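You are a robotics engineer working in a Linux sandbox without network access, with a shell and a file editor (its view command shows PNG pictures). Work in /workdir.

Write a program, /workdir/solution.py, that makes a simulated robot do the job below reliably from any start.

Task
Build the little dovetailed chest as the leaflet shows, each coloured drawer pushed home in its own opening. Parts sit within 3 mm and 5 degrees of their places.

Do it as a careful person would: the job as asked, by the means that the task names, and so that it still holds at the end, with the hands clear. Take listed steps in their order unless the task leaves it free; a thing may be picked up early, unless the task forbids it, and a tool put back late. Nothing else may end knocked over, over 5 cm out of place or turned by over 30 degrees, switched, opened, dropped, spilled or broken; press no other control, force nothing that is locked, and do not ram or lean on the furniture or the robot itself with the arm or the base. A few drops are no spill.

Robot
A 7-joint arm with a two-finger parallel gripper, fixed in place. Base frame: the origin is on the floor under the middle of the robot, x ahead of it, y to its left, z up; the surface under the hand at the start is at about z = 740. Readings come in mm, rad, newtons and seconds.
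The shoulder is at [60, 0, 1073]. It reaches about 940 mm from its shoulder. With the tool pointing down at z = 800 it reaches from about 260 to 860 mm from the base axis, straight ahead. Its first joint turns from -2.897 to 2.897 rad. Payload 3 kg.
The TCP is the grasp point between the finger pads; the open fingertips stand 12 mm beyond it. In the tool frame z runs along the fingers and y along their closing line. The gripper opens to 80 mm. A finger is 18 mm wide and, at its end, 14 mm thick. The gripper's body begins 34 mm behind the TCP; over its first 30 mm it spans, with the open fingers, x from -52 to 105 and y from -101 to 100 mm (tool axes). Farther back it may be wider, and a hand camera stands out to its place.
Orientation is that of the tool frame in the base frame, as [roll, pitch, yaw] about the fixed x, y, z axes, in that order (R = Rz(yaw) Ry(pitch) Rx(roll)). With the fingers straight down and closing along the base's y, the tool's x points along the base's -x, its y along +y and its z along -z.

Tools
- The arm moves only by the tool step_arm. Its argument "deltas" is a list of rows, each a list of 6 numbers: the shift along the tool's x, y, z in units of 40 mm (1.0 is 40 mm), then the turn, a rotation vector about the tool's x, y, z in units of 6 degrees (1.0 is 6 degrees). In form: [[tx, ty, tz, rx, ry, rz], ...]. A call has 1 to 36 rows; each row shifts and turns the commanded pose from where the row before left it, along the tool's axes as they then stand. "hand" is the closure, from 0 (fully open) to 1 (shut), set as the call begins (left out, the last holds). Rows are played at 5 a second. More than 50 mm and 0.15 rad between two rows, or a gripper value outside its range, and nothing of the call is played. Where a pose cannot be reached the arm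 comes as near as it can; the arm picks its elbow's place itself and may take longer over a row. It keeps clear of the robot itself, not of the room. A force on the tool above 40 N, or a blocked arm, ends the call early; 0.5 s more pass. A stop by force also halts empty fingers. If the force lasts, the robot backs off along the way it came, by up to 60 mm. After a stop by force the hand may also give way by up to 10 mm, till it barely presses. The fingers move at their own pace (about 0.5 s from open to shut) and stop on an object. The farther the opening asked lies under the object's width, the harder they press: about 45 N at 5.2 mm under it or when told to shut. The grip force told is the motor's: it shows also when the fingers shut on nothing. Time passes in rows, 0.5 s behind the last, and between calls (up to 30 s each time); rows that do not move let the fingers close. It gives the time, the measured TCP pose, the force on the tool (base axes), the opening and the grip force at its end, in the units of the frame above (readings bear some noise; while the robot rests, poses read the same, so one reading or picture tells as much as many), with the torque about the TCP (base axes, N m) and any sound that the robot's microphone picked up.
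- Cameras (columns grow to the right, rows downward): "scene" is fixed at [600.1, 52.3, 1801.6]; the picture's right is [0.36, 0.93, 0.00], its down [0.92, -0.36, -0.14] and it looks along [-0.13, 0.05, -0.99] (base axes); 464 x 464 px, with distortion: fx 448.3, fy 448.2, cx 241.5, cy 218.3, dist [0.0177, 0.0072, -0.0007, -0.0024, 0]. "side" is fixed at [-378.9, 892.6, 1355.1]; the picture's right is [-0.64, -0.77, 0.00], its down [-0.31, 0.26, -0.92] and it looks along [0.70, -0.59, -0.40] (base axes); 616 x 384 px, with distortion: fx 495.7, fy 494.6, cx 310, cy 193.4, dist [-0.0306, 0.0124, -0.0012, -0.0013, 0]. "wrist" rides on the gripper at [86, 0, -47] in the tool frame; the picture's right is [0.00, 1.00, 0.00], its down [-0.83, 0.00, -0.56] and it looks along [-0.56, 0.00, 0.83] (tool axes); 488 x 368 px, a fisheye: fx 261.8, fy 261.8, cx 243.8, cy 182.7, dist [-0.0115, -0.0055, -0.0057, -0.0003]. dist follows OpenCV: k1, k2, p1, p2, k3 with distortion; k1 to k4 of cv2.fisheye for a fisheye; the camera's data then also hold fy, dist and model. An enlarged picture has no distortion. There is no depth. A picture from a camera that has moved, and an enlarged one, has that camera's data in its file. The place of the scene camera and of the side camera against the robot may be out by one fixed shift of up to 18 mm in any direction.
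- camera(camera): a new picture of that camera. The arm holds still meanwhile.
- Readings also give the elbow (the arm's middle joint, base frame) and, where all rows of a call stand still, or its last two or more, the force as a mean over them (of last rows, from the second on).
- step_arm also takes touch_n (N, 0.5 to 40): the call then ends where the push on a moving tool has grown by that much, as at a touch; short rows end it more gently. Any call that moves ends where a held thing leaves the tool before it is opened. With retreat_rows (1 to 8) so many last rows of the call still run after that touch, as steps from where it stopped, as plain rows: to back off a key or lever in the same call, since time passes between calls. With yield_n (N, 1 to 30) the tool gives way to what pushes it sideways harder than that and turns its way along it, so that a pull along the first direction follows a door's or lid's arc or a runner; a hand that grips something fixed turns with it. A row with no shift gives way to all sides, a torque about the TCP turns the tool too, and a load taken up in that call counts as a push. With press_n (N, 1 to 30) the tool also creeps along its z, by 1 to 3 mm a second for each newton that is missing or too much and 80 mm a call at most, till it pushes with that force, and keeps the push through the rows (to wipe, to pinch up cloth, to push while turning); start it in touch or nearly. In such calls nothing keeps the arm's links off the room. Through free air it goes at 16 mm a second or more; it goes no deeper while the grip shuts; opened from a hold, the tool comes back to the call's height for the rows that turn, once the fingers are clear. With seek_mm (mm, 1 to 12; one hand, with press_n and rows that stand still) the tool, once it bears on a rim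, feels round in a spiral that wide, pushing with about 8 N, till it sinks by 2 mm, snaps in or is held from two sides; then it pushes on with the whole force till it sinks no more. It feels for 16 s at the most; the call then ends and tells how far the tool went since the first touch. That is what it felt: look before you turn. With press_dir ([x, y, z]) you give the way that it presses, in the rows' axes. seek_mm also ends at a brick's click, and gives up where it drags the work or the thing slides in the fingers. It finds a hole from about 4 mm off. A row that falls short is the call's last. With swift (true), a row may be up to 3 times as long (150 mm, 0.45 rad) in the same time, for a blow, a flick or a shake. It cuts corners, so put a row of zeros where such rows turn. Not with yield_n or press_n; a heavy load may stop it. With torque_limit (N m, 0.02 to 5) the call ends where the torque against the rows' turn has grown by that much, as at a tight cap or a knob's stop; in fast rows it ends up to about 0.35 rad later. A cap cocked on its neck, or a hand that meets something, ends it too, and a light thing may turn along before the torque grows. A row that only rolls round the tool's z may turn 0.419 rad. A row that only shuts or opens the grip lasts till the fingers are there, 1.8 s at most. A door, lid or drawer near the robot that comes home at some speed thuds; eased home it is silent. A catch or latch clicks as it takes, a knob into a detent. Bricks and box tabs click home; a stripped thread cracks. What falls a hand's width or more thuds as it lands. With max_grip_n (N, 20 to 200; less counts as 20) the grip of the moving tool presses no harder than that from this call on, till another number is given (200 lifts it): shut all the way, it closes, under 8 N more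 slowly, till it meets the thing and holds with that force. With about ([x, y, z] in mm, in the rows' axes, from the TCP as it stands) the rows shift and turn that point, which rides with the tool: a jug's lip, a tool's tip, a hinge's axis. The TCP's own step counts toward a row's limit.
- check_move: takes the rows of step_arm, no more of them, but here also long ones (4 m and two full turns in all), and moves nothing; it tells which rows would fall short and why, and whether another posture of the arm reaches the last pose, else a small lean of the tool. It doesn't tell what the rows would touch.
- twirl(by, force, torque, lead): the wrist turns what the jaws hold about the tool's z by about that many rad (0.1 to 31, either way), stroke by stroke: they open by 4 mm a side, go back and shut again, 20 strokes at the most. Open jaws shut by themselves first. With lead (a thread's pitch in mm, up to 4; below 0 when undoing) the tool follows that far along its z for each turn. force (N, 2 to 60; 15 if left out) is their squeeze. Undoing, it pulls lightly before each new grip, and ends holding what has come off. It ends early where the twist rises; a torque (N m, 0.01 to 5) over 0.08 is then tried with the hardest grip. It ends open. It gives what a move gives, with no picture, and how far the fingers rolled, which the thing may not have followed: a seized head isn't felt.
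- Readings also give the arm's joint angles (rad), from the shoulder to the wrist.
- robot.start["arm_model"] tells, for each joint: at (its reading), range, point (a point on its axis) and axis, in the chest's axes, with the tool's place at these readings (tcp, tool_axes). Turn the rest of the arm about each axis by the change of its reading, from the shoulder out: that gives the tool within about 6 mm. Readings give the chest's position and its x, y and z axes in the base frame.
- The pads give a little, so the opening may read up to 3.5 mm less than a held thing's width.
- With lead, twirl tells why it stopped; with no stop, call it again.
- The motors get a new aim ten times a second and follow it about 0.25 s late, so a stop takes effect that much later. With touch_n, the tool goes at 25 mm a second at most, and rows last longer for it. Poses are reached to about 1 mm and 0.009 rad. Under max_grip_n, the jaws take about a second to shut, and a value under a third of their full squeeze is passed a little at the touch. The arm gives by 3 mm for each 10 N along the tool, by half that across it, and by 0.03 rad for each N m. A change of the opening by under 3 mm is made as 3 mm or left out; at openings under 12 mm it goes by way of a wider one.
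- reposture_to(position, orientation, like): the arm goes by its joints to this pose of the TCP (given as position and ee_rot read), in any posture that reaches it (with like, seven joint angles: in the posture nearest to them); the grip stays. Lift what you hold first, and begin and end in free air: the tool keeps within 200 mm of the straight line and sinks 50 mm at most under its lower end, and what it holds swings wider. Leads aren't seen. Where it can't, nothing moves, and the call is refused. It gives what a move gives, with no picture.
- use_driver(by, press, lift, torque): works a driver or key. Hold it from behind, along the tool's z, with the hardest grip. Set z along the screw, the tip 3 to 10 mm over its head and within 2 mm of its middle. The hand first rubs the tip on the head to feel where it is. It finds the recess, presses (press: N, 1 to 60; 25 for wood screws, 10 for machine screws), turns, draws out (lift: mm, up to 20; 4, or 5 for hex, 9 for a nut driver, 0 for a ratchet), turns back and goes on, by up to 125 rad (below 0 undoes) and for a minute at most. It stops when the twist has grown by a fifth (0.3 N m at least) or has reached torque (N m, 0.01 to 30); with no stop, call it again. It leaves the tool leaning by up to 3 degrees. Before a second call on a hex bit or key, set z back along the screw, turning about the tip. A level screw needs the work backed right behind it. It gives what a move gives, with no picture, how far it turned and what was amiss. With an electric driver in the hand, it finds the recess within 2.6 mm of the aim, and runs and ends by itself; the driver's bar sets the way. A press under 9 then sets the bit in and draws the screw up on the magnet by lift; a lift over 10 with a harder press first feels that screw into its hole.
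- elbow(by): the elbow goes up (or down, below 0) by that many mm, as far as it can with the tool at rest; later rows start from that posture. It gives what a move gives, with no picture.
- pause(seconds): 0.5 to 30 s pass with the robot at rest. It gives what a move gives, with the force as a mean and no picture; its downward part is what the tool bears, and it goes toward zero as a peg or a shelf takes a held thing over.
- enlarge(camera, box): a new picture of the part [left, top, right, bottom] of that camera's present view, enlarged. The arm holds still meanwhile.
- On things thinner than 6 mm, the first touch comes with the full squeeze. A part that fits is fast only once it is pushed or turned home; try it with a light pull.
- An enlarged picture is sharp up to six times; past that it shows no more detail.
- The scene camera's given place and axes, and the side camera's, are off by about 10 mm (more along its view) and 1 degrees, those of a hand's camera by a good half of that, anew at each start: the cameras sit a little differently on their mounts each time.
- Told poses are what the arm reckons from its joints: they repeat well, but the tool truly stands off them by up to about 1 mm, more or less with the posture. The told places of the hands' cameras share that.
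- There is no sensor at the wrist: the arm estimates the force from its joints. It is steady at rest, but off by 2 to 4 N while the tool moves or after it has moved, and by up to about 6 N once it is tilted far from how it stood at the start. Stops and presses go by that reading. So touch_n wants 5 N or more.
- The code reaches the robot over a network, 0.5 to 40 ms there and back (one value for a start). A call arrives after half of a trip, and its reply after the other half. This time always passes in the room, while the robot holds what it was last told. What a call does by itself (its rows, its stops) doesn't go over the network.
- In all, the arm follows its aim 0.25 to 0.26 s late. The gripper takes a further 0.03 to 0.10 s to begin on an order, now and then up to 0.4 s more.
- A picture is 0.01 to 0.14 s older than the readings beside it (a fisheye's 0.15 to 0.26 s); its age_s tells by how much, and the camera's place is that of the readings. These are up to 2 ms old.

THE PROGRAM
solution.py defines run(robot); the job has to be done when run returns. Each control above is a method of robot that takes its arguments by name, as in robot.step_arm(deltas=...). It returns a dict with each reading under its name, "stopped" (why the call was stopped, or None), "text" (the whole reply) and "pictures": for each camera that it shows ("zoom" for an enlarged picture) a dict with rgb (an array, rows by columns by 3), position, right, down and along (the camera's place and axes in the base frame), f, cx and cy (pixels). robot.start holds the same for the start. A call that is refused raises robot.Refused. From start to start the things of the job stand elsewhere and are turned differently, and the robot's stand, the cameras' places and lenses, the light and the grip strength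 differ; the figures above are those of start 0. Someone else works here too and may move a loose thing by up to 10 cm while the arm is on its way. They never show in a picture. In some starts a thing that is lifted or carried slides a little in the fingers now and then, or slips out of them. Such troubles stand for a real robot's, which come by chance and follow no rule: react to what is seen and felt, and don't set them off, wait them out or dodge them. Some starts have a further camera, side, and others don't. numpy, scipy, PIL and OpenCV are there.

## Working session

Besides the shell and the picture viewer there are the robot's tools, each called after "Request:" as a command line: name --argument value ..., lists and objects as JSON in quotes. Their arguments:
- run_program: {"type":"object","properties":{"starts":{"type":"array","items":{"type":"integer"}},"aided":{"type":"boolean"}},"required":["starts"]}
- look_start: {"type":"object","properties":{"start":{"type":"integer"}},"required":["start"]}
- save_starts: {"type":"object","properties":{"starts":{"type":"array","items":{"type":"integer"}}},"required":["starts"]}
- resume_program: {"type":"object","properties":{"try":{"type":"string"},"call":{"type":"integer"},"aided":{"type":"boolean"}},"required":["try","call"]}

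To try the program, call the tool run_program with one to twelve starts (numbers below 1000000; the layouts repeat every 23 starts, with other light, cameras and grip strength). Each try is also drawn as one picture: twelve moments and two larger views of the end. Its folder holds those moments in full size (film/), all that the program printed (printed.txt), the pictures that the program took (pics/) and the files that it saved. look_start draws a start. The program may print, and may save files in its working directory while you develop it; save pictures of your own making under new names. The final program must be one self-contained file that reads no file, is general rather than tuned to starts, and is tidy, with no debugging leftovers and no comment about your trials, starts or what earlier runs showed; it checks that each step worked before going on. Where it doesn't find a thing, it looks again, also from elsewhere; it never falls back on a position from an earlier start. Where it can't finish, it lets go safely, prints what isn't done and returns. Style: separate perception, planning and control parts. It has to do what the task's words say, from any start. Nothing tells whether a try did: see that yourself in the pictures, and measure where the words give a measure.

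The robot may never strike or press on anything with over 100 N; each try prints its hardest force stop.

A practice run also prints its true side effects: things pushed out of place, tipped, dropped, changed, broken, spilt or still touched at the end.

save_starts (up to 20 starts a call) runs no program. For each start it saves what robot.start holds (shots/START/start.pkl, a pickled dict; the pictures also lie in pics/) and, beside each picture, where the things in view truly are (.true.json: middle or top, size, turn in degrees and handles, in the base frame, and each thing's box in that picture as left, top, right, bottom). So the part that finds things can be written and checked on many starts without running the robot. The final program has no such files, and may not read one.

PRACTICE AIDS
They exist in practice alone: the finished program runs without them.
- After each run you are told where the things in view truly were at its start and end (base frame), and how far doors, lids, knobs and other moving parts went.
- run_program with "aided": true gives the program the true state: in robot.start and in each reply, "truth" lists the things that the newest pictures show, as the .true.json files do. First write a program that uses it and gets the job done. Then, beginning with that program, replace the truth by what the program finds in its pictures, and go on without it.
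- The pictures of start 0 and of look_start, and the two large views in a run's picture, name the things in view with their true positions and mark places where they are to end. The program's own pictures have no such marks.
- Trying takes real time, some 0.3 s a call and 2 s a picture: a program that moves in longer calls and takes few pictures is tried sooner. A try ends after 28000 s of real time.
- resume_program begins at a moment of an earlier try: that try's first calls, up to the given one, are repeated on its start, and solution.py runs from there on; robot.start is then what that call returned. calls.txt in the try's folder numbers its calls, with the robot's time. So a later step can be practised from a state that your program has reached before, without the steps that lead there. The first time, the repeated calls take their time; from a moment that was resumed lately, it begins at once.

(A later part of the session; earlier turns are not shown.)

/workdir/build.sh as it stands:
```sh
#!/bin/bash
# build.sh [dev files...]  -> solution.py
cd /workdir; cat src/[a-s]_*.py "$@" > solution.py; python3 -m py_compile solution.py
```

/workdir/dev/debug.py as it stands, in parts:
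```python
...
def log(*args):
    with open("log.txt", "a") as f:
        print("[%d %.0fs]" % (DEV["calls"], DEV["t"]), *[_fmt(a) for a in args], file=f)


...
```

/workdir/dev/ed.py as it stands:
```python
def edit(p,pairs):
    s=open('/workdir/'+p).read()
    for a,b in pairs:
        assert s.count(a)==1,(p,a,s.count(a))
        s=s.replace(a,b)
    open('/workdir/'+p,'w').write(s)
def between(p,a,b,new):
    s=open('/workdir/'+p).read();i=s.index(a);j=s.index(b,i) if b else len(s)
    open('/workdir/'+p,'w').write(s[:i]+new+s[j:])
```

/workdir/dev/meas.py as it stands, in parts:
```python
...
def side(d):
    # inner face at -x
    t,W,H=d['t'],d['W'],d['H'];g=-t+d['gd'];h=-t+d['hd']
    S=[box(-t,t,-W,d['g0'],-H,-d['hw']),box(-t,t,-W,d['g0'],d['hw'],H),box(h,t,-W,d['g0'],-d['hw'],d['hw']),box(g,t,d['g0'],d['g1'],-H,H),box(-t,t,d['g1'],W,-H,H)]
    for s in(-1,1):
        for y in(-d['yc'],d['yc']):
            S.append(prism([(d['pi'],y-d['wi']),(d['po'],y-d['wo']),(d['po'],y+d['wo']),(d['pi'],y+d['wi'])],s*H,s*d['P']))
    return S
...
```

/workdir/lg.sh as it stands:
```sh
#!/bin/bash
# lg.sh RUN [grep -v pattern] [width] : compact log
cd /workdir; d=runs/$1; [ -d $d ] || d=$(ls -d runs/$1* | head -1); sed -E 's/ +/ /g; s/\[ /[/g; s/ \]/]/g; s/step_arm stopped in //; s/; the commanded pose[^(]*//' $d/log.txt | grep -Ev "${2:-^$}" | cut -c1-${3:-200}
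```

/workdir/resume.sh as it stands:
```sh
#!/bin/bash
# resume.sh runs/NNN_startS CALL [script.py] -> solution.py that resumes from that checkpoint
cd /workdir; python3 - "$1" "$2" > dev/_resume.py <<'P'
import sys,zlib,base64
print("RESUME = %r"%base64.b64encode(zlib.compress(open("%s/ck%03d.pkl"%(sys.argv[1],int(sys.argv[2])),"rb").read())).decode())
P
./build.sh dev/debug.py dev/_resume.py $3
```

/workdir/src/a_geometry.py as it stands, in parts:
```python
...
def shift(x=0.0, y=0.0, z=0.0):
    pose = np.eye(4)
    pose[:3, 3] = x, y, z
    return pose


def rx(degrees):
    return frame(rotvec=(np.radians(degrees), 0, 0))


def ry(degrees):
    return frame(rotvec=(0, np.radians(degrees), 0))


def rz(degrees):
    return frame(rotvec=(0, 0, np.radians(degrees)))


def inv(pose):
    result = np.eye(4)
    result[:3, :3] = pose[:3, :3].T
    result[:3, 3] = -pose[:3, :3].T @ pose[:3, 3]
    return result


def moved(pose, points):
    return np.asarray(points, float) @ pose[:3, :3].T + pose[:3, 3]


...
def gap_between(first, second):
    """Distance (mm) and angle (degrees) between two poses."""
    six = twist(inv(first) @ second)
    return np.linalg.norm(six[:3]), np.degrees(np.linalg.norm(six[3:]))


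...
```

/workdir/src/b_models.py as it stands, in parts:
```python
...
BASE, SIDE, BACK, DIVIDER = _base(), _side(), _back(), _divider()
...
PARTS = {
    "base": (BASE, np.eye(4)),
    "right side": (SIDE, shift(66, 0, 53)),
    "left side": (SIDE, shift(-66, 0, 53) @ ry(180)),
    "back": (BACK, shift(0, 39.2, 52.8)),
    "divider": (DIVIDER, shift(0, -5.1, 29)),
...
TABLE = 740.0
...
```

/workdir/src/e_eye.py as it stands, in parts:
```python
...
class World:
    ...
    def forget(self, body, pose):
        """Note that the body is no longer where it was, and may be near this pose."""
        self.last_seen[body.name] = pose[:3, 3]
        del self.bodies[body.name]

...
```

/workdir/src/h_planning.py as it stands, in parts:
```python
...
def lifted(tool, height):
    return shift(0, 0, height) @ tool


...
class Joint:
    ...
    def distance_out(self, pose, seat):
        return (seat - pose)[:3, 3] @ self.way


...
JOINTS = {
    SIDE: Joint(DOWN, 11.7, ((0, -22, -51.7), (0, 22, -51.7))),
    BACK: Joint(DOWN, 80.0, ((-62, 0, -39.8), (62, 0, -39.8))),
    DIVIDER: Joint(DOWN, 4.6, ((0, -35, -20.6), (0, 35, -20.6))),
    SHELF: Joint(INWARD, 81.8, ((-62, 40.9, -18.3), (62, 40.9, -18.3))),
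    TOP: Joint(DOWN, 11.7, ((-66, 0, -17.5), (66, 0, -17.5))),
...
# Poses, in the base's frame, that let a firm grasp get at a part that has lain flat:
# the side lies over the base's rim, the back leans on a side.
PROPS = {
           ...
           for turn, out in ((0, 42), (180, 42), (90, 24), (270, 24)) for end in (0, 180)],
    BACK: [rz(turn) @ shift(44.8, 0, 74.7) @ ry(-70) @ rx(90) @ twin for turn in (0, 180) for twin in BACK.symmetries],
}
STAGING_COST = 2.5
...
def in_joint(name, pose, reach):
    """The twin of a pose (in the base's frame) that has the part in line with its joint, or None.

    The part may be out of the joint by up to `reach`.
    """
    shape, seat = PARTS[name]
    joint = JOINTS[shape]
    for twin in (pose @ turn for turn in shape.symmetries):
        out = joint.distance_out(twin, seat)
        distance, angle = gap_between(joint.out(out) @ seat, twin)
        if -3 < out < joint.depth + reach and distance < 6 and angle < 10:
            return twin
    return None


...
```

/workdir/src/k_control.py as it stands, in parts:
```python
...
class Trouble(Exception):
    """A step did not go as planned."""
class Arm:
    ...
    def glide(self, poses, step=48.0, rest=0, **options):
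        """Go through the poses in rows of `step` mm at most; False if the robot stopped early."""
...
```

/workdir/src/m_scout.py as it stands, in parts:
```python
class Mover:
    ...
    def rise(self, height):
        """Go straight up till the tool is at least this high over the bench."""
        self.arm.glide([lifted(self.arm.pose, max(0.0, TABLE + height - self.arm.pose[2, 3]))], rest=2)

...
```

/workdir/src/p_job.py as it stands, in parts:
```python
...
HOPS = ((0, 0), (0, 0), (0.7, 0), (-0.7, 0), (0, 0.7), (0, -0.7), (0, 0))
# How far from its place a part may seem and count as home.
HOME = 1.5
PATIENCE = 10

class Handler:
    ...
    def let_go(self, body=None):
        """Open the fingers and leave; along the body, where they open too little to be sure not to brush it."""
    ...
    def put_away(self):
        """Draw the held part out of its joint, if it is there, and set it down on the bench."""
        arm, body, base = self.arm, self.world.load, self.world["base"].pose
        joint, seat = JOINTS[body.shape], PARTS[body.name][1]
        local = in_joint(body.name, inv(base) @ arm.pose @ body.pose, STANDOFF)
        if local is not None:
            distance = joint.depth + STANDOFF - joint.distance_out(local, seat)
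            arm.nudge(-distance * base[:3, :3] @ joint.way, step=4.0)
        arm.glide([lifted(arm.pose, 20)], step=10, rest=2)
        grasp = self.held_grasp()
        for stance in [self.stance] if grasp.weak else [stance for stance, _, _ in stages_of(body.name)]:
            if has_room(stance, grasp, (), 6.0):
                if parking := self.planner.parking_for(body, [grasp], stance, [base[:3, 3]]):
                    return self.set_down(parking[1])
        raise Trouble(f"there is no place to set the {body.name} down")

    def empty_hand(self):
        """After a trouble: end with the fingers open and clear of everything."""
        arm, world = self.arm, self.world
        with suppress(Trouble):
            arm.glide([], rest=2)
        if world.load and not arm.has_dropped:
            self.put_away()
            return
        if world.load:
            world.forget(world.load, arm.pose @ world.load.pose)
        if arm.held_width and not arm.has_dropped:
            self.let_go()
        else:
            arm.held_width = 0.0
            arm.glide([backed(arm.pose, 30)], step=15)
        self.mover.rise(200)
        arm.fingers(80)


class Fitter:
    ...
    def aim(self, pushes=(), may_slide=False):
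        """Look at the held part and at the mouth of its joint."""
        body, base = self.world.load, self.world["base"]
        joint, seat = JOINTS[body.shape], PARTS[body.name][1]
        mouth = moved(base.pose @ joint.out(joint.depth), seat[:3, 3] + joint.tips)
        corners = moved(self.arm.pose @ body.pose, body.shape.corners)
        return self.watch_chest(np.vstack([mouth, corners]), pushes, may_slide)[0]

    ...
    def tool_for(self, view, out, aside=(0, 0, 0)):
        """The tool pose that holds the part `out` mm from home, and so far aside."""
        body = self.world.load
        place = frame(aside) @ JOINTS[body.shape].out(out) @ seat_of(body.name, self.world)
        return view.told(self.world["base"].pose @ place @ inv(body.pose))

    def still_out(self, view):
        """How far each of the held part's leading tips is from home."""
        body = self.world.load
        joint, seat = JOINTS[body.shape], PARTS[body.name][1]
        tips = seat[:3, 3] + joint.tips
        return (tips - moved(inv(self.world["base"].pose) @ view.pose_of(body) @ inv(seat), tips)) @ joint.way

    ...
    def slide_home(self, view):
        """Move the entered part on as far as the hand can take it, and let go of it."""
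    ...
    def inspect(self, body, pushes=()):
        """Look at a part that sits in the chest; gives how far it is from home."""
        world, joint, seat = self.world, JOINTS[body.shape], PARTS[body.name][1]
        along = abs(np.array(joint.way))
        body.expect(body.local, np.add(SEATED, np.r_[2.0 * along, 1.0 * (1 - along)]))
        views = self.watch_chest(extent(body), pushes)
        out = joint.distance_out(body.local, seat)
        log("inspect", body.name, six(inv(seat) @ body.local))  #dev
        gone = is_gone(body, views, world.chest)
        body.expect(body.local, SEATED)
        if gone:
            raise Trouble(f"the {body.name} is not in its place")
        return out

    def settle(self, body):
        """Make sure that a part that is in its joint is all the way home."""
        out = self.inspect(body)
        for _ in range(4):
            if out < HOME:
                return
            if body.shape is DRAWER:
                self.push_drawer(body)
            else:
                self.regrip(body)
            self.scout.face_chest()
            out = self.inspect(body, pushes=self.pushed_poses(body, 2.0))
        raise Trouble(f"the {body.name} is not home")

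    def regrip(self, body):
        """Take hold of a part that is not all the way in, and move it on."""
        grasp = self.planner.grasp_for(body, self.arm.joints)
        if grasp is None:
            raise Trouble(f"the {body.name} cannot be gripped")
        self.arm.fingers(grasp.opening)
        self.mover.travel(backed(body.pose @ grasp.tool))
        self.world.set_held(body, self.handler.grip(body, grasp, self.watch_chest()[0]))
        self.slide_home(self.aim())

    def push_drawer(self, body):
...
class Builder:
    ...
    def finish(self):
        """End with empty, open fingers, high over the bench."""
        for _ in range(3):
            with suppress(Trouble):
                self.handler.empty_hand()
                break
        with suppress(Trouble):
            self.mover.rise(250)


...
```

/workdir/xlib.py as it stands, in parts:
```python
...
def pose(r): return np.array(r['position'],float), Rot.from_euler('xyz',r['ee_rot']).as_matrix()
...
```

```bash
cd /workdir && sed -n 150,283p src/b_models.py
```

```text
                    points = points[self.distance(points + 0.3 * plane[:3]) > 0.1]
                    found += [(*p, *plane[:3], solid.material) for p in points]
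        found = np.array(found)
        self.face_points, self.face_normals = found[:, :3], found[:, 3:6]
        self.face_material = found[:, 6].astype(int)


def _tails(low, high):
    """The dovetails at both ends of the base and of the top."""
    solids = []
    for s in (-1, 1):
        root, end = s * 59.6, s * 72.0
        solids.append(Solid([(root, -12.6), (end, -15), (end, 15), (root, 12.6)], low, high))
        for t in (-1, 1):
            outline = [(root, t * 31.4), (end, t * 29), (end, t * 46), (root, t * 46)]
            solids.append(Solid(outline, low, high))
    return solids


def _base():
    solids = [block(-80, 80, -54, 54, -13, 1, DARK),
              block(-59.6, -3.4, -46, 46, 1, 13), block(3.4, 59.6, -46, 46, 1, 13),
              block(-3.4, 3.4, -46, -40.5, 1, 13), block(-3.4, 3.4, 30.3, 46, 1, 13),
              block(-3.4, 3.4, -40.5, 30.3, 1, 8), *_tails(1, 13)]
    return Shape(solids, {DARK: 2.0}, lookalikes=[rz(180)])


def _side():
    """Its grooved inner face is at -x, the groove for the back panel at +y."""
    solids = [block(-6, 6, -46, 35.8, -40, -3.4, DARK), block(-6, 6, -46, 35.8, 3.4, 40, DARK),
              block(-1, 6, -46, 35.8, -3.4, 3.4, DARK), block(-1, 6, 35.8, 42.6, -40, 40, DARK),
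              block(-6, 6, 42.6, 46, -40, 40, DARK)]
    for y, s in itertools.product((-22, 22), (-1, 1)):
        outline = [(-6, y - 9), (6, y - 6.6), (6, y + 6.6), (-6, y + 9)]
        solids.append(Solid(outline, s * 40, s * 51.7, DARK))
    return Shape(solids, {DARK: 0.4}, lookalikes=[rx(180), ry(180), rz(180)],
                 stances=[rx(180), ry(90), ry(-90), rx(90), rx(-90)])


def _back():
    return Shape([block(-64.6, 64.6, -3, 3, -39.8, 39.8, PLY)], {PLY: 0.6},
                 [rx(180), ry(180), rz(180)], stances=[rx(90), ry(90)])


def _divider():
    solids = [block(-3, 3, -40.9, 40.9, -16, 20.6), block(-3, 3, -35, 35, -20.6, -16)]
    return Shape(solids, {LIGHT: 0.6}, [rz(180)], [rx(180)], [rx(180), rx(90), ry(90)])


def _shelf():
    solids = [block(-64.6, 64.6, -40.9, 40.9, -21.3, -15.3), block(-3, 3, -40.9, 40.9, -15.3, 21.3)]
    return Shape(solids, {LIGHT: 0.6}, [rz(180)], stances=[rx(90)])


def _top():
    solids = [block(-59.6, 59.6, -46, 46, -17.5, -5.5), *_tails(-17.5, -5.5),
              block(-28, 28, -7, 7, -5.5, 17.5, DARK)]
    return Shape(solids, {DARK: 3.0}, [rz(180)], stances=[rx(90), ry(90)])


def _drawer():
    """Its painted front and knob are at -y."""
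    solids = [block(-28, 28, -34, -26, -18, 18, PAINT),
              block(-28, -24, -26, 48, -18, 18), block(24, 28, -26, 48, -18, 18),
              block(-24, 24, 44, 48, -18, 18), block(-24, 24, -26, 44, -18, -14),
              Solid(disc(4.3), 34, 41, ROUND, rx(90)), Solid(disc(8.0), 41, 48, ROUND, rx(90))]
    return Shape(solids, {LIGHT: 0.7, PAINT: 0.7}, lookalikes=[ry(180)],
                 stances=[rx(180), rx(-90), ry(90), ry(-90)])


def _board(width, depth):
    solid = block(-width / 2, width / 2, -depth / 2, depth / 2, -5.5, 5.5, GREY)
    return Shape([solid], {}, [rz(180)], step=4)


def _leaflet():
    """It stands like a tent, with its print towards -y."""
    outline = [(-96.5, -132.5), (96.5, -132.5), (37.5, 132.5)]
    return Shape([Solid(outline, -210, 210, PAPER, rz(90) @ rx(90))], {}, step=6)


@lru_cache(maxsize=None)
def hand_volume(gap):
    """The hand in the tool frame, with its fingers `gap` apart."""
    solids = [block(-21, 21, -102, 102, -115, -34), Solid(disc(50), -230, -103),
              block(-52.5, -21, -20, 20, -100, -44), block(74, 111, -15, 15, -92, -52),
              block(21, 80, -7, 7, -112, -78)]
    return Volume(solids + finger_solids(gap))


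def finger_solids(gap, pad=0.0):
    solids = []
    for s in (-1, 1):
        inner = gap / 2
        tip = [(12, inner - pad), (12, inner + 14), (-9, inner + 15), (-9, inner - pad)]
        shank = [(-9, inner + 6), (-9, inner + 15), (-34, inner + 27), (-34, inner + 1)]
        for outline, half in ((tip, 9.3), (shank, 10.7)):
            solids.append(Solid([(z, s * y) for z, y in outline], -half, half, LIGHT, ry(-90)))
    return solids


BASE, SIDE, BACK, DIVIDER = _base(), _side(), _back(), _divider()
SHELF, TOP, DRAWER = _shelf(), _top(), _drawer()
FIXTURES = {"leaflet": _leaflet(), "carcase board": _board(250, 300), "drawer board": _board(210, 270)}

# Each part's shape and its place in the finished chest, in the frame of the base:
# x to the right and y to the back as seen from the front, z up.
PARTS = {
    "base": (BASE, np.eye(4)),
    "right side": (SIDE, shift(66, 0, 53)),
    "left side": (SIDE, shift(-66, 0, 53) @ ry(180)),
    "back": (BACK, shift(0, 39.2, 52.8)),
    "divider": (DIVIDER, shift(0, -5.1, 29)),
    "shelf": (SHELF, shift(0, -5.1, 71.1)),
    "top": (TOP, shift(0, 0, 110.5)),
    "red": (DRAWER, shift(-31.5, -11.6, 31)),
    "yellow": (DRAWER, shift(31.5, -11.6, 31)),
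    "blue": (DRAWER, shift(-31.5, -11.6, 73.8)),
    "green": (DRAWER, shift(31.5, -11.6, 73.8)),
}
DRAWERS = ("red", "yellow", "blue", "green")
# The low rails that hold the thin parts upright on their board.
RACKS = {SIDE: Volume([block(-11, 11, -38, 38, 0, 10)]), BACK: Volume([block(-42, 42, -8, 8, 0, 10)]),
         DIVIDER: Volume([block(-8, 8, -26, 26, 0, 5)])}
SNAG = Volume([block(-25, 25, -25, 25, 0, 20)])
BOARD_THICKNESS = 11.0
TABLE = 740.0


@lru_cache(maxsize=None)
def carcase_shape(names):
    """These parts, each in its place, as one shape."""
    solids = [solid.placed(PARTS[name][1]) for name in names for solid in PARTS[name][0].solids]
    return Shape(solids, {}, step=2.5)
```

```bash
cd /workdir && cat src/e_eye.py; cat dev/d_all.py; cat dev/t28.py | head -50
```

```text
# ======================================================================================
# Perception: the hand's camera, and what is known of the bench
# ======================================================================================

ON_BENCH = (30, 30, 1.0, 0.3, 0.3, 20)
LOOSE = (10, 10, 6, 12, 12, 12)
AT_REST = (0.6, 0.6, 0.3, 0.08, 0.08, 0.25)
PUSHED = (3, 3, 0.3, 0.08, 0.08, 2)
SEATED = (0.35, 0.25, 0.2, 0.1, 0.1, 0.25)
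GRIPPED = (0.7, 0.25, 0.7, 0.3, 0.7, 0.3)
SLID = (2, 0.25, 2, 0.3, 2, 0.3)
RIGID = (0.02,) * 6
# How freely a search varies each of a pose's shifts and turns.
ON_A_PLANE = np.array([1, 1, 0.3, 0.1, 0.1, 1])
ANY_WAY = np.array([1, 1, 0.5, 1, 1, 1])
# Shares of a thing's edges that a view has to bear out.
CHANCE, SEEN, WELL_SEEN = 0.35, 0.5, 0.78


class World:
    """The latest known pose of everything on the bench."""

    def __init__(self):
        self.bodies, self.racks, self.last_seen = {}, [], {}

    def __getitem__(self, name):
        return self.bodies[name]

    @property
    def chest(self):
        """The base and all that sits in it."""
        base = self["base"]
        return [base] + [body for body in self.bodies.values() if body.parent is base]

    @property
    def load(self):
        """The part in the fingers, if any."""
        return next((body for body in self.bodies.values() if body.held), None)

    @property
    def loose(self):
        """The parts that wait on the bench."""
        return [body for body in self.others(self["base"]) if body.name in PARTS and body.parent is None]

    def others(self, *bodies):
        """All that stands on the bench besides these bodies."""
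        return [b for b in (*self.bodies.values(), *self.racks) if b not in bodies and not b.held]

    def has_place_for(self, shape, pose):
        """Whether a part could lie so, without being deep in the bench or in the leaflet."""
        points, leaflet = moved(pose, shape.corners), self.bodies.get("leaflet")
        sunk = leaflet and leaflet.shape.distance(moved(inv(leaflet.pose), points)).min() < -15
        return not sunk and points[:, 2].min() > TABLE - 10

    def set_loose(self, body, pose):
        body.parent, body.held = None, False
        body.expect(pose, LOOSE if body.name in PARTS and body.name != "base" else ON_BENCH)

    def set_held(self, body, in_tool):
        body.parent, body.held = Node(np.eye(4), GRIPPED), True
        body.expect(in_tool, RIGID)

    def set_seated(self, body):
        body.parent, body.held = self["base"], False
        body.expect(PARTS[body.name][1], SEATED)

    def forget(self, body, pose):
        """Note that the body is no longer where it was, and may be near this pose."""
        self.last_seen[body.name] = pose[:3, 3]
        del self.bodies[body.name]

    def add_rack(self, body):
        """Note the rails in which a thin part stands, if it is upright on its board."""
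        if body.shape in RACKS and tilt_of(body.pose) < 10 and lowest(body.shape, body.pose) > TABLE + 6:
            pose = shift(*body.pose[:2, 3], TABLE + BOARD_THICKNESS) @ rz(heading(body.pose[:, 0]))
            self.racks.append(Body("rack", RACKS[body.shape], pose))

    def add_snag(self, pose):
        """Note a place on the bench where something unseen is in the way."""
        self.racks.append(Body("rack", SNAG, shift(*pose[:2, 3], TABLE)))


class Eye:
    """Takes enlarged pictures with the hand's camera."""

    def __init__(self, robot, arm):
        self.robot, self.arm, self.tint = robot, arm, None
        lens = robot.start["pictures"]["wrist"]
        self.focal, self.centre = lens["f"], np.array([lens["cx"], lens["cy"]])
        self.size = np.array(lens["rgb"].shape[1::-1])
        camera = frame(lens["position"])
        axes = np.array([lens["right"], lens["down"], lens["along"]]).T
        camera[:3, :3] = Rotation.from_matrix(axes).as_matrix()
        self.mount = Node(inv(arm.pose) @ camera, (5, 5, 5, 0.7, 0.7, 0.7))

    def look(self, points, margin=8.0):
        """A view that holds these points, with `margin` mm round them."""
        seen = moved(inv(self.arm.pose @ self.mount.local), points)
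        depth = np.maximum(seen[:, 2:], 30)
        low = np.clip((seen[:, :2] - margin) / depth, -1.1, 1.0).min(0)
        high = np.clip((seen[:, :2] + margin) / depth, -1.0, 1.1).max(0)
        return self.window((low + high) / 2, max((high - low).max() / 2, 0.16))

    def window(self, middle, half):
        """A view of a square of directions, given as tangents from the camera's axis."""
        corners = middle + half * np.array([[-1, -1], [1, -1], [-1, 1], [1, 1]])
        radii = np.linalg.norm(corners, axis=1, keepdims=True) + 1e-9
        u, v = (self.centre + self.focal * corners * np.arctan(radii) / radii).T
        box = np.array([[max(u[0], u[2]), max(v[0], v[1])], [min(u[1], u[3]), min(v[2], v[3])]])
        box = np.clip(box, [[0, 0], [60, 60]], [self.size - 60, self.size])
        self.arm.steady()
        reply = self.robot.enlarge(camera="wrist", box=[int(round(x)) for x in box.ravel()])
        return View(reply["pictures"]["zoom"], self.arm.pose, round(self.arm.gap), self.mount)

    def clues(self, views, covered=()):
        clues = [Clues(view, self.tint) for view in views]
        for clue in clues:
            clue.cover(covered)
        return clues


def edge_matches(body, views, others=()):
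    """The amount of the body's visible edges that the views bear out, and the whole amount."""
    matched = total = 0.0
    for view in views:
        chosen = view.edges_in_sight(body, others)
        if len(chosen):
            edges = view.measure(body, chosen, 3)
            close = np.exp(-(edges.offsets / np.hypot(1.0, 0.25 * edges.scale)) ** 2)
            weight = edges.lit * body.shape.edge_weight[chosen] / (1 + (2 * edges.unsure / edges.scale) ** 2)
            matched += (weight * np.sqrt(edges.strength) * close).sum()
            total += weight.sum()
    return matched, total


def support(body, views, others=()):
    """The share of the body's visible edges that the views bear out."""
    matched, total = edge_matches(body, views, others)
    return matched / (total + 10)


def evidence(body, views, others=()):
    """How much more of the body's edges the views bear out than chance would."""
    matched, total = edge_matches(body, views, others)
    return matched - CHANCE * total


def grip_evidence(load, view, others):
    """As `evidence`, but short edges, which tell most of a slide, count nearly as long ones do."""
    chosen = view.edges_in_sight(load, others)
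    if not len(chosen):
        return 0.0
    edges, lines = view.measure(load, chosen, 4), load.shape.edge_line[chosen]
    close = np.exp(-(edges.offsets / np.hypot(1.0, 1.5 * edges.unsure)) ** 2)
    weight = edges.lit * load.shape.edge_weight[chosen] / np.maximum(np.bincount(lines)[lines], 4) ** 0.75
    return weight @ (np.sqrt(edges.strength) * close - CHANCE) / 4 ** 0.25


def is_gone(body, views, others):
    """Whether the views show enough of the body's place to tell that it is not there."""
    matched, total = edge_matches(body, views, others)
    log("  gone?", body.name, matched / (total + 1), total)  #dev
    return total > 40 and matched < CHANCE * total


def paint_of(drawer, clues):
    """The colour of the drawer's front, or None if no colour stands out."""
    scores = {name: likeness(Body(name, DRAWER, drawer.pose), drawer.pose[None], clues, 1.0)[0] for name in DRAWERS}
    log("  paint", list(scores.values()))  #dev
    best = max(scores, key=scores.get)
    return best if scores[best] > 1.3 * min(scores.values()) else None


def best_fit(body, poses, views, others, world, spans=(6, 4, 3, 2, 2)):
    """Fit a loose body from each of the poses and keep the best; gives its lead over the next."""
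    results = []
    for pose in poses:
        world.set_loose(body, pose)
        for view in views:
            view.tool.local = view.tool.prior
        fit_edges(views, [body], others, spans)
        results.append((evidence(body, views, others), body.local, [view.tool.local for view in views]))
    results.sort(key=lambda result: -result[0])
    world.set_loose(body, results[0][1])
    for view, tool in zip(views, results[0][2]):
        view.tool.local = tool
    return results[0][0] - results[min(1, len(results) - 1)][0]


def tell_apart(body, views, others, world):
    """Choose among the body's lookalike poses; gives the lead of the best."""
    lead = np.inf
    for _ in range(2 if len(body.shape.lookalikes) > 1 else 0):
        poses = [body.pose @ turn for turn in body.shape.lookalikes]
        lead = best_fit(body, poses, views, others, world, (4, 3, 2))
    return lead


def nearer_than(body, view, others):
    """The other parts that may stand between the camera and the body."""
    eye = view.camera[:3, 3]
    limit = np.linalg.norm(view.pose_of(body)[:3, 3] - eye)
    return [other for other in others if other.name in PARTS and other.name != "base"
            and np.linalg.norm(view.pose_of(other)[:3, 3] - eye) < limit]


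def climb_near(body, pose, clues, tolerance, freedom):
    """The poses near this one at which the body best matches the clues."""
    seeds = jittered(pose[None], tolerance * freedom, 12, np.random.default_rng(1))
    return list(climb(body, seeds, clues, tolerance, freedom, 6)[0][:3])


def guesses_near(body, views, eye, others, tolerance):
    """The body's expected pose and those near it at which it best matches the views."""
    clues = [eye.clues([view], nearer_than(body, view, others))[0] for view in views]
    freedom = ON_A_PLANE if body.name == "base" else ANY_WAY
    return [body.pose, *climb_near(body, body.pose, clues, tolerance, freedom)]


def carcase_of(world):
    """The chest without its drawers, as one body."""
    names = tuple(sorted(part.name for part in world.chest if part.name not in DRAWERS))
    return Body("base", carcase_shape(names), world["base"].pose)


def follow_chest(views, eye, world, pushes=()):
    """Correct the poses of the chest's parts by new views; gives their support.

    The chest is taken to have stayed where it was unless another pose fits clearly better.
    `pushes` are poses to which it may have been pushed.
    """
    base, chest, held = world["base"], world.chest, [world.load] if world.load else []
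    others, nodes = world.others(*chest) + held, [*(view.tool for view in views), *chest]

    def restore(state):
        for node, local in zip(nodes, state):
            node.local = local

    def attempt(state, pose, spread):
        restore(state)
        base.expect(pose, spread)
        fit_edges(views, chest, others)
        matched, total = np.sum([edge_matches(part, views, chest + others) for part in chest], axis=0)
        return matched / (total + 10), [node.local for node in nodes]

    share, state = attempt([node.local for node in nodes], blend(on_bench(BASE, base.pose), base.pose, 0.7), AT_REST)
    guesses = list(pushes)
    if share < WELL_SEEN:
        found = climb_near(carcase_of(world), base.pose, eye.clues(views, held), 7, ON_A_PLANE)
        guesses += [base.pose, *(on_bench(BASE, pose) for pose in found)]
    best = max((attempt(state, guess, PUSHED) for guess in guesses), key=lambda result: result[0], default=(0,))
    if best[0] > share + 0.06:
        log("follow chest", share, best[0])  #dev
        share, state = best
    restore(state)
    base.expect(base.local, AT_REST)
    return share


def follow_load(views, eye, world, may_slide):
    """Correct how the held part sits in the fingers; gives its support."""
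    load, others = world.load, world.others()
    grip, start = load.parent, load.parent.local

    def attempt(guess, spread):
        grip.expect(guess, spread)
        fit_edges(views, [load], others)
        distance, angle = gap_between(start, grip.local)
        return np.mean([grip_evidence(load, view, others) for view in views]) - 0.03 * (distance + angle), grip.local

    guesses = likely_grips(load, eye.clues(views[-1:])[0]) if may_slide else []
    stayed = max((attempt(start @ shift(0, 0, z), GRIPPED) for z in (0, -0.7, 0.7)), key=lambda result: result[0])
    slid = max((attempt(guess, SLID) for guess in guesses), key=lambda result: result[0], default=stayed)
    follow_load.lead = slid[0] - stayed[0]  #dev
    grip.expect(slid[1] if slid[0] > stayed[0] + 1.0 else stayed[1], GRIPPED)
    return support(load, views, others)


def calibrate(eye, world, views, far_views):
    """Find how the camera sits on the hand from views of the base from several sides."""
    base = world["base"]
    guess, found = base.pose, []
    for view in views:
        world.set_loose(base, guess)
        base.expect(guesses_near(base, [view], eye, (), 9)[1], LOOSE)
        fit_edges([view], [base], (), (8, 6, 4, 3, 2, 2))
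        log("calib view", support(base, [view]), base.pose[:3, 3])  #dev
        if support(base, [view]) > 0.4:
            found.append((view, base.pose))
    world.set_loose(base, on_bench(BASE, guess))
    if len(found) < 3:
        return False
    for view, pose in found:
        view.tool.local = base.pose @ inv(pose) @ view.tool.local
    views = [view for view, _ in found]
    fit_edges(views, [base], (), (3,) * 6, [eye.mount])
    lead = tell_apart(base, views, (), world)
    world.set_loose(base, on_bench(BASE, base.pose))
    fit_edges(views + far_views, [base], (), (3, 2, 2, 2), [eye.mount])
    log("calibrated", support(base, views), lead, six(inv(eye.mount.prior) @ eye.mount.local), six(base.pose))  #dev
    return support(base, views) > 0.5


def lowest(volume, pose):
    return moved(pose, volume.corners)[:, 2].min()


def on_bench(shape, pose):
    """The pose levelled and set down on the bench's top."""
    pose = levelled(pose)
    return shift(0, 0, TABLE - lowest(shape, pose)) @ pose


def settled(shape, pose):
    """The pose laid squarely on the bench or on a board, if it all but lies so."""
    for height in (0.0, BOARD_THICKNESS):
        square = shift(0, 0, height) @ on_bench(shape, pose)
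        if abs(moved(square - pose, shape.corners)).max() < 1.8:
            return square
    return pose
DROPS = {"side": .25, "back": .6, "divider": .6, "shelf": .6, "top": .6, "red": .3, "yellow": .3, "blue": .3, "green": .3}
ROWS = (2, 14)
exec(open('dev/lib.py').read())
def chain(b,name,n=5):
    w,p=b.world,b.planner;body=w[name]
    for k in range(n):
        t=time.time();g=p.grasp_for(body,p.arm.home)
        if g: print('  final',g.cost,g.tool[:3,3],round(tilt_of(body.pose@g.tool)));return True
        st=p.staging_for(body)
        if not st: print('  none; clearing',(lambda c:c and c[0].name)(p.clearing_for(body)),'fit here',p.can_fit_here(name),round(time.time()-t,1));return False
        g,P=st;print('  stage',g.width,g.weak,g.tool[:3,3],round(tilt_of(body.pose@g.tool)),round(tilt_of(P@g.tool)),six(inv(w['base'].pose)@P),round(time.time()-t,1));w.set_loose(body,P)
if __name__=='__main__':
  for run,ck,call,name in (('028_start18',79,125,'left side'),('028_start18',79,258,'left side'),('030_start18',None,115,'left side'),('028_start20',79,193,'back'),('028_start20',79,250,'back'),('028_start20',79,297,'back'),('028_start17',0,165,'back')):
    v,w,e=load_view(run,call);b=Stub();b.world=w;b.planner=Planner(Kinematics(start_of(int(run.split('start')[1])),w),w)
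    print(run,call,six(w[name].pose));chain(b,name)
```

```bash
cd /workdir && cp -r src bak/src_0320 && cat > /tmp/e1.py <<'P'
exec(open('dev/ed.py').read())
edit('src/h_planning.py',[
("# the side lies over the base's rim, the back leans on a side.","# the side lies over the base's rim, the back leans on the narrow end of a side."),
("""    BACK: [rz(turn) @ shift(44.8, 0, 74.7) @ ry(-70) @ rx(90) @ twin for turn in (0, 180) for twin in BACK.symmetries],
""","""    BACK: [rz(turn) @ shift(x, 65.6, 48.7) @ rz(-90) @ ry(-70) @ rx(90) @ twin
           for turn in (0, 180) for x in (-66, 66) for twin in BACK.symmetries],
"""),
("""    \"\"\"The twin of a pose (in the base's frame) that has the part in line with its joint, or None.

    The part may be out of the joint by up to `reach`.
    \"\"\"
    shape, seat = PARTS[name]
    joint = JOINTS[shape]
    for twin in (pose @ turn for turn in shape.symmetries):
        out = joint.distance_out(twin, seat)
        distance, angle = gap_between(joint.out(out) @ seat, twin)
        if -3 < out < joint.depth + reach and distance < 6 and angle < 10:
            return twin
""","""    \"\"\"The twin of a pose (in the base's frame) that has the part's leading edge in its joint, or None.

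    The edge may be out of the joint by up to `reach`.
    \"\"\"
    shape, seat = PARTS[name]
    joint = JOINTS[shape]
    edge = seat[:3, 3] + np.mean(joint.tips, axis=0)
    for twin in (pose @ turn for turn in shape.symmetries):
        miss = edge - moved(twin @ inv(seat), edge)
        out, aside = miss @ joint.way, np.linalg.norm(np.cross(miss, joint.way))
        if -3 < out < joint.depth + reach and aside < 6 and gap_between(seat, twin)[1] < 15:
            return twin
"""),
])
edit('src/p_job.py',[
("""# How far from its place a part may seem and count as home.
HOME = 1.5
""","""# How far from its place (mm), and how much askew (degrees), a part may seem and count as home.
HOME, ASKEW = 1.5, 3.0
"""),
('''"""Look at a part that sits in the chest; gives how far it is from home."""''','''"""Look at a part that sits in the chest; gives whether it is home."""'''),
("""        out = joint.distance_out(body.local, seat)
        log("inspect\"""","""        log("inspect\""""),
("""            raise Trouble(f"the {body.name} is not in its place")
        return out
""","""            raise Trouble(f"the {body.name} is not in its place")
        return joint.distance_out(body.local, seat) < HOME and gap_between(seat, body.local)[1] < ASKEW
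"""),
("""        out = self.inspect(body)
        for _ in range(4):
            if out < HOME:
                return
""","""        is_home = self.inspect(body)
        for _ in range(4):
            if is_home:
                return
"""),
("            out = self.inspect(body, pushes=","            is_home = self.inspect(body, pushes="),
('''"""Take hold of a part that is not all the way in, and move it on."""''','''"""Take hold of a part that leans or is not all the way in; set it straight and move it on."""'''),
("""        self.slide_home(self.aim())
""","""        view = self.aim()
        self.arm.glide([self.tool_for(view, self.still_out(view).max() + 0.5)], step=3.0, rest=2, touch_n=12)
        self.slide_home(self.aim(may_slide=True))
"""),
("""        raise Trouble(f"there is no place to set the {body.name} down")
""","""        self.release_here()

    def release_here(self):
        \"\"\"The last resort: lower what is held till it bears on something, and let go of it.\"\"\"
        arm, body = self.arm, self.world.load
        arm.glide([lifted(arm.pose, TABLE + 12 - arm.pose[2, 3])], step=5, touch_n=8)
        if body:
            self.world.forget(body, arm.pose @ body.pose)
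        self.let_go()
"""),
("""        for _ in range(3):
            with suppress(Trouble):
                self.handler.empty_hand()
                break
        with suppress(Trouble):
            self.mover.rise(250)
""","""        with suppress(Trouble):
            self.handler.empty_hand()
        with suppress(Trouble):
            if self.arm.held_width:
                self.handler.release_here()
        with suppress(Trouble):
            self.mover.rise(250)
"""),
])
P
python3 /tmp/e1.py && ./build.sh dev/debug.py && sed -i "s/^  for run,ck,call,name in .*/  for run,ck,call,name in (('028_start20',79,193,'back'),('028_start20',79,250,'back'),('028_start20',79,297,'back'),('028_start17',0,165,'back')):/" dev/t28.py && python3 dev/t28.py; cat dev/debug.py
```

```text
028_start20 193 [507.8  508.2  763.92  53.64  88.91  87.73]
  stage 79.6 True [-45.    13.18  -0.  ] 38 33 [-66.   -65.6   48.7  116.4   20.53 116.4 ] 16.6
  stage 6 False [48.  0. 25.] 48 45 [-172.85  -47.09   28.24    0.12    0.02  150.  ] 4.3
  final 0.0 [ 0.  0. 26.] 0
028_start20 250 [351.14 444.21 756.55  89.38 -11.7    8.99]
  stage 79.6 True [-45.    13.06  -0.  ] 32 25 [-66.   -65.6   48.7  116.4   20.53 116.4 ] 15.5
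  stage 6 False [48.  0. 25.] 48 45 [-173.13  -47.5    28.37    0.16    0.06  150.  ] 3.8
  final 0.0 [ 0.  0. 26.] 0
028_start20 297 [716.48 596.42 741.28  76.08  57.37  57.28]
  none; clearing None fit here True 2.6
028_start17 165 [536.3  553.22 774.4   55.11  84.27  66.44]
  stage 79.6 True [-45.    13.06  -0.  ] 32 25 [66.   65.6  48.7  15.69 89.   15.69] 18.6
  final 3.0 [ 0.  0. 26.] 62


# ---------------- development hooks ----------------
import pickle, time, traceback, base64, zlib
np.set_printoptions(precision=2, suppress=True, linewidth=200)
DEV = {"calls": 0, "t": 0.0, "n": 0, "views": [], "cpu": time.process_time(), "truth": {}}


def _fmt(x):
    if isinstance(x, (float, np.floating)):
        return "%.2f" % x
    if isinstance(x, (tuple, list)):
        return "(" + " ".join(_fmt(y) for y in x) + ")"
    return str(x)


def log(*args):
    with open("log.txt", "a") as f:
        print("[%d %.0fs]" % (DEV["calls"], DEV["t"]), *[_fmt(a) for a in args], file=f)


def six(pose):
    t = twist(pose)
    return np.r_[t[:3], np.degrees(t[3:])]


def overlay(view, bodies, others=(), k=2):
    im = cv2.resize(np.clip(view.image, 0, 255).astype(np.uint8)[..., ::-1], None, fx=k, fy=k, interpolation=cv2.INTER_CUBIC)
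    for b in bodies:
        if not isinstance(b.shape, Shape):
            continue
        c = view.edges_in_sight(b, (*bodies, *others))
        if not len(c):
            continue
        e = view.measure(b, c, 2); px, o, s = view.pixels(e.points), e.offsets, e.strength
        for u, oo, ss in zip(px, o, s):
            cv2.circle(im, tuple(((u * k + (k - 1) / 2) * 16).astype(int)), 14, (0, 255, 0) if ss > .3 and abs(oo) < 1 else (255, 0, 255), -1, cv2.LINE_AA, 4)
    return im


def show(tag, views, bodies):
    t = time.process_time()
    ims = [overlay(v, bodies) for v in views]
    h = max(i.shape[0] for i in ims)
    im = np.hstack([cv2.copyMakeBorder(i, 0, h - i.shape[0], 0, 0, 0) for i in ims])
    DEV["n"] += 1
    cv2.imwrite("o%03d_%s.jpg" % (DEV["calls"], tag.replace(" ", "_")), im, [1, 88])


class Counted:
    def __init__(self, robot):
        self._robot, self.start, self.Refused = robot, robot.start, robot.Refused

    def sabotage(self, kw):
        b = DEV.get("builder")
        load = b and b.world.load
        if not load:
            self.__dict__["left"] = None
            return None
        if self.__dict__.get("left") is None:
            self.left = 10 ** 6
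            key = load.name.split()[-1]
            if DROPS.get(key, 0) > self.__dict__.setdefault("rng", np.random.default_rng(SEED + int(abs(self.start["position"][0] * 1000 + self.start["position"][1] * 10)))).random():
                DROPS[key] -= 1
                self.left = int(self.rng.integers(*ROWS))
        rows = kw["deltas"]
        moving = sum(any(abs(x) > 1e-9 for x in r) for r in rows)
        if self.left >= moving or len(kw) > 1:
            self.left -= moving
            return None
        k = max(self.left, 0); self.left = 10 ** 6
        if k:
            DEV["calls"] += 1; self._robot.step_arm(deltas=rows[:k])
        DEV["calls"] += 2
        self._robot.step_arm(deltas=rows[k:k + 2], hand=float(np.clip(1 - (b.arm.gap + 8) / 80, 0, 1)))
        r = dict(self._robot.step_arm(deltas=[[0] * 6], hand=1.0))
        r["stopped"] = "injected drop"
        log("INJECT", load.name, r["position"], r["finger_gap"])
        return r

    def __getattr__(self, name):
        def call(**kw):
            r = self.sabotage(kw) if name == "step_arm" else None
            if r is None:
                DEV["calls"] += 1
                r = getattr(self._robot, name)(**kw)
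            DEV["t"] = r.get("t", DEV["t"])
            if r.get("stopped"):
                log("STOPPED", name, r["stopped"], r.get("contact_force"))
            snd = [l for l in r["text"].splitlines() if "sound" in l.lower() or "heard" in l.lower()]
            if snd:
                log("SOUND", snd)
            if name == "enlarge":
                DEV["zoom"] = r["pictures"]["zoom"]
            if "truth" in r:
                DEV["truth"] = r["truth"]
            return r
        return call


_window = Eye.window


def _logged_window(self, middle, half):
    v = _window(self, middle, half)
    v.call = DEV["calls"]
    z = DEV["zoom"]
    if DEV.get("builder"):
        st = snapshot(DEV["builder"]); del st["start"]
        st.update(tool=self.arm.pose, gap=self.arm.gap, png=cv2.imencode(".png", z["rgb"][..., ::-1])[1], lens={k: z[k] for k in ("f", "cx", "cy")})
        pickle.dump(st, open("v%03d.pkl" % v.call, "wb"))
    return v


Eye.window = _logged_window


def snapshot(builder):
    w = builder.world
    return {"bodies": [(b.name, b.local, b.prior, b.spread, b.held, None if b.parent is None else "base" if not b.held else b.parent.local) for b in w.bodies.values()],
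          "racks": [(r.shape.low, r.shape.high, r.pose) for r in w.racks], "mount": (builder.eye.mount.local, builder.eye.mount.prior), "tint": builder.eye.tint,
          "start": DEV.get("start"), "calls": DEV["calls"], "last_seen": w.last_seen}


def checkpoint(builder):
    log("checkpoint", len(builder.world.chest))
    pickle.dump(snapshot(builder), open("ck%03d.pkl" % DEV["calls"], "wb"))


def restore(builder, st):
    w = builder.world
    for name, local, prior, spread, held, parent in st["bodies"]:
        b = w.bodies[name] = Body(name, PARTS[name][0] if name in PARTS else FIXTURES[name], local)
        b.prior, b.spread, b.held = prior, spread, held
    for name, local, prior, spread, held, parent in st["bodies"]:
        if held:
            w.set_held(w[name], local); w[name].parent.local = parent
        elif parent is not None:
            w[name].parent = w["base"]
    for lo, hi, pose in st["racks"]:
        w.racks.append(Body("rack", Volume([block(lo[0], hi[0], lo[1], hi[1], lo[2], hi[2])]), pose))
    builder.eye.mount.local, builder.eye.mount.prior = st["mount"]
    builder.eye.tint = st["tint"]


RESUME = None
DROPS, SEED, ROWS = {}, 0, (3, 13)
SCRIPT = None


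def run(robot):
    robot = Counted(robot)
    st = pickle.loads(zlib.decompress(base64.b64decode(RESUME))) if RESUME else None
    now = robot.start
    if st:
        DEV["calls"] = st["calls"]; robot.start = st["start"]
    first = robot.start
    DEV["start"] = {k: v for k, v in first.items() if k != "pictures"}
    DEV["start"]["pictures"] = {n: {**p, "rgb": np.zeros_like(p["rgb"])} for n, p in first["pictures"].items()}
    b = DEV["builder"] = Builder(robot)
    if st:
        restore(b, st); b.arm._note(now); b.arm.at_rest = False; b.arm.aim = b.arm.pose
        b.arm.held_width = max(b.arm.gap, 4.0) if b.world.load else 0.0
        b.done = {p.name for p in b.world.chest}; b.sited = len(b.done) > 2; b.world.last_seen = st.get("last_seen", {})
    try:
        if st and b.world.load and b.arm.has_dropped and not SCRIPT:
            b.handler.empty_hand(); b.review()
        SCRIPT(b) if SCRIPT else b.build()
        b.finish()
    except Exception:
        log(traceback.format_exc()); print(traceback.format_exc().splitlines()[-1])
    log("cpu", time.process_time() - DEV["cpu"])
```

```bash
cd /workdir && ./resume.sh runs/028_start20 171 && echo ok
```

```text
ok
```

Request:
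resume_program --try "028_start20" --call 171

```text
start 20: the program ran to its end; ended at 1726 s after 514 calls; force stops 0; side effects: none; picture: runs/033_start20/film.png
truly, at the start (base frame, mm): chest base middle [484.0, 292.0, 753.0], turned 163.0 degrees; chest side middle [550.0, 666.0, 803.0], turned 101.0 degrees; chest side middle [563.0, 603.0, 803.0], turned -79.0 degrees; chest back panel middle [470.0, 600.0, 791.0], turned -79.0 degrees; chest divider middle [407.0, 465.0, 772.0], turned -79.0 degrees; chest shelf middle [379.0, 560.0, 772.0], turned 63.0 degrees; chest top middle [589.0, 461.0, 768.0], turned -160.0 degrees; red brad drawer middle [607.0, -55.0, 769.0], turned 60.0 degrees; yellow brad drawer middle [326.0, 135.0, 766.0], turned -120.0 degrees; blue brad drawer middle [450.0, -35.0, 769.0], turned -63.0 degrees; green brad drawer middle [581.0, 116.0, 769.0], turned -160.0 degrees; carcase board middle [480.0, 556.0, 751.0], turned -79.0 degrees
truly, at the end (base frame, mm): chest base middle [636.0, 262.0, 753.0], turned -120.0 degrees; chest side middle [668.0, 319.0, 806.0], turned 60.0 degrees; chest side middle [603.0, 204.0, 806.0], turned -121.0 degrees; chest back panel middle [509.0, 507.0, 765.0], turned -63.0 degrees; chest divider middle [407.0, 465.0, 772.0], turned -79.0 degrees; chest shelf middle [379.0, 560.0, 772.0], turned 63.0 degrees; chest top middle [589.0, 461.0, 768.0], turned -160.0 degrees; red brad drawer middle [607.0, -55.0, 769.0], turned 60.0 degrees; yellow brad drawer middle [326.0, 135.0, 766.0], turned -120.0 degrees; blue brad drawer middle [450.0, -35.0, 769.0], turned -63.0 degrees; green brad drawer middle [581.0, 116.0, 769.0], turned -160.0 degrees; chest leaflet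 middle [826.0, 249.0, 873.0], turned -94.0 degrees; drawer board middle [477.0, 31.0, 745.0], turned -89.0 degrees
<run_path>.Trouble: the back was not found
```

```bash
cd /workdir && ./lg.sh 033_start20 'paint|calib|gone|line up|checkpoint|watch|probe|slide|entered' 150 | head -44
```

```text
[179 344s] check chest 0.76 [483.21 292.12 751.83 0.15 -0.1 133.42]
[185 362s] candidates back ((0.40 0.38) (0.30 0.29) (0.35 0.35) (0.10 0.09))
[187 388s] locate back (0.39) inf [432.38 377.15 752.85 94.47 16.52 4.64]
[189 397s] locate back (0.34 0.32) inf [441.42 381.86 748.67 90.11 9.01 7.72]
[192 410s] locate back (0.26) inf [522.82 324.75 768.89 8.68 2.63 129.43]
[194 414s] locate back (0.37) inf [306.75 448.53 750.22 50.5 80.32 67.22]
[196 419s] locate back (0.49 0.41) inf [305.83 459.04 748.07 48.63 83.36 65.76]
[199 433s] locate back (0.50 0.43 0.10) inf [305.51 458.89 746.24 50.3 84.73 64.41]
[209 451s] candidates back ((0.56 0.54))
[211 468s] locate back (0.25) inf [505.5 -74.75 777.83 -8.48 -13.4 4.81]
[213 471s] locate back (0.37) inf [313.86 114.79 800.26 -112.28 43.21 108.92]
[215 477s] locate back (0.37 0.18) inf [314.32 115.45 797.32 -113.51 42.54 110.98]
[217 479s] locate back (0.38 0.18 0.08) inf [314.37 115.38 797.2 -113.48 42.57 110.95]
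[219 484s] locate back (0.59) inf [586.25 450.09 755.65 91.43 17.28 9.23]
[221 488s] locate back (0.33 0.50) inf [588.65 453.38 751.03 90.67 17.34 14.84]
[223 492s] locate back (0.61) inf [585.63 453.53 753.79 -84.79 -3.56 28.35]
[225 498s] locate back (0.62 0.12) inf [581.46 452.57 748.78 -85.12 -1.18 30.91]
[227 501s] locate back (0.54 0.13 0.13) inf [581.42 452.56 749.07 -86.32 -2.33 30.1]
[227 501s] TROUBLE the back is not where it was
[237 531s] check chest 0.79 [484.04 291.38 751.83 0.05 -0.04 133.5]
[243 546s] candidates back ((0.46 0.45) (0.43 0.43) (0.46 0.45) (0.01 0.01))
[245 567s] locate back (0.77) inf [497.79 297.95 747.09 51.93 91.84 113.74]
[247 574s] locate back (0.68 0.50) inf [491.65 304.43 745.97 40.55 85.66 111.86]
[249 580s] locate back (0.32) inf [519.37 331.54 782.82 4.54 -0.37 137.53]
[251 585s] locate back (0.25) inf [493.88 354.32 822.54 120.96 -31.04 -125.28]
[261 602s] candidates back ((0.56 0.50))
[263 620s] locate back (0.32) inf [501.8 -72.2 782.92 -8.07 -12.47 4.34]
[265 623s] locate back (0.29) inf [304.37 99.36 802.18 -108.93 16.95 109.54]
[277 641s] candidates back ((0.61 0.60))
[277 641s] TROUBLE the back was not found
[285 668s] check chest 0.75 [483.71 291.79 751.59 0.04 -0.03 133.45]
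[295 686s] candidates back ((0.53 0.52))
[297 702s] locate back (0.31) inf [303.02 94.04 808.76 -110.52 17.22 108.65]
[299 706s] locate back (0.75) inf [595.3 454.78 744.36 94.38 12.31 21.44]
[301 710s] locate back (0.75 0.24) inf [595.09 454.77 743.76 93.33 11.65 22.1]
[303 713s] locate back (0.87 0.31 0.39) inf [588.07 451.88 741.42 92.81 13.74 19.05]
[303 713s] site cost 0.50
[303 713s] site [483.71 291.79 751.59 0.05 -0.03 118.45]
[303 713s] move chest 5 5
[309 726s] grip right side 11.90 [0. -0.4 1.]
[313 730s] follow chest 0.66 0.80
[315 734s] locate back (0.77) inf [587.33 451.12 741.26 24. -108.71 -124.68]
[317 741s] locate back (0.77 0.21) inf [587.76 451.32 743.25 23.09 -106.61 -126.01]
[319 744s] locate back (0.61 0.32 0.52) inf [598.06 456.23 746.48 11.8 -110.14 -118.07]
```

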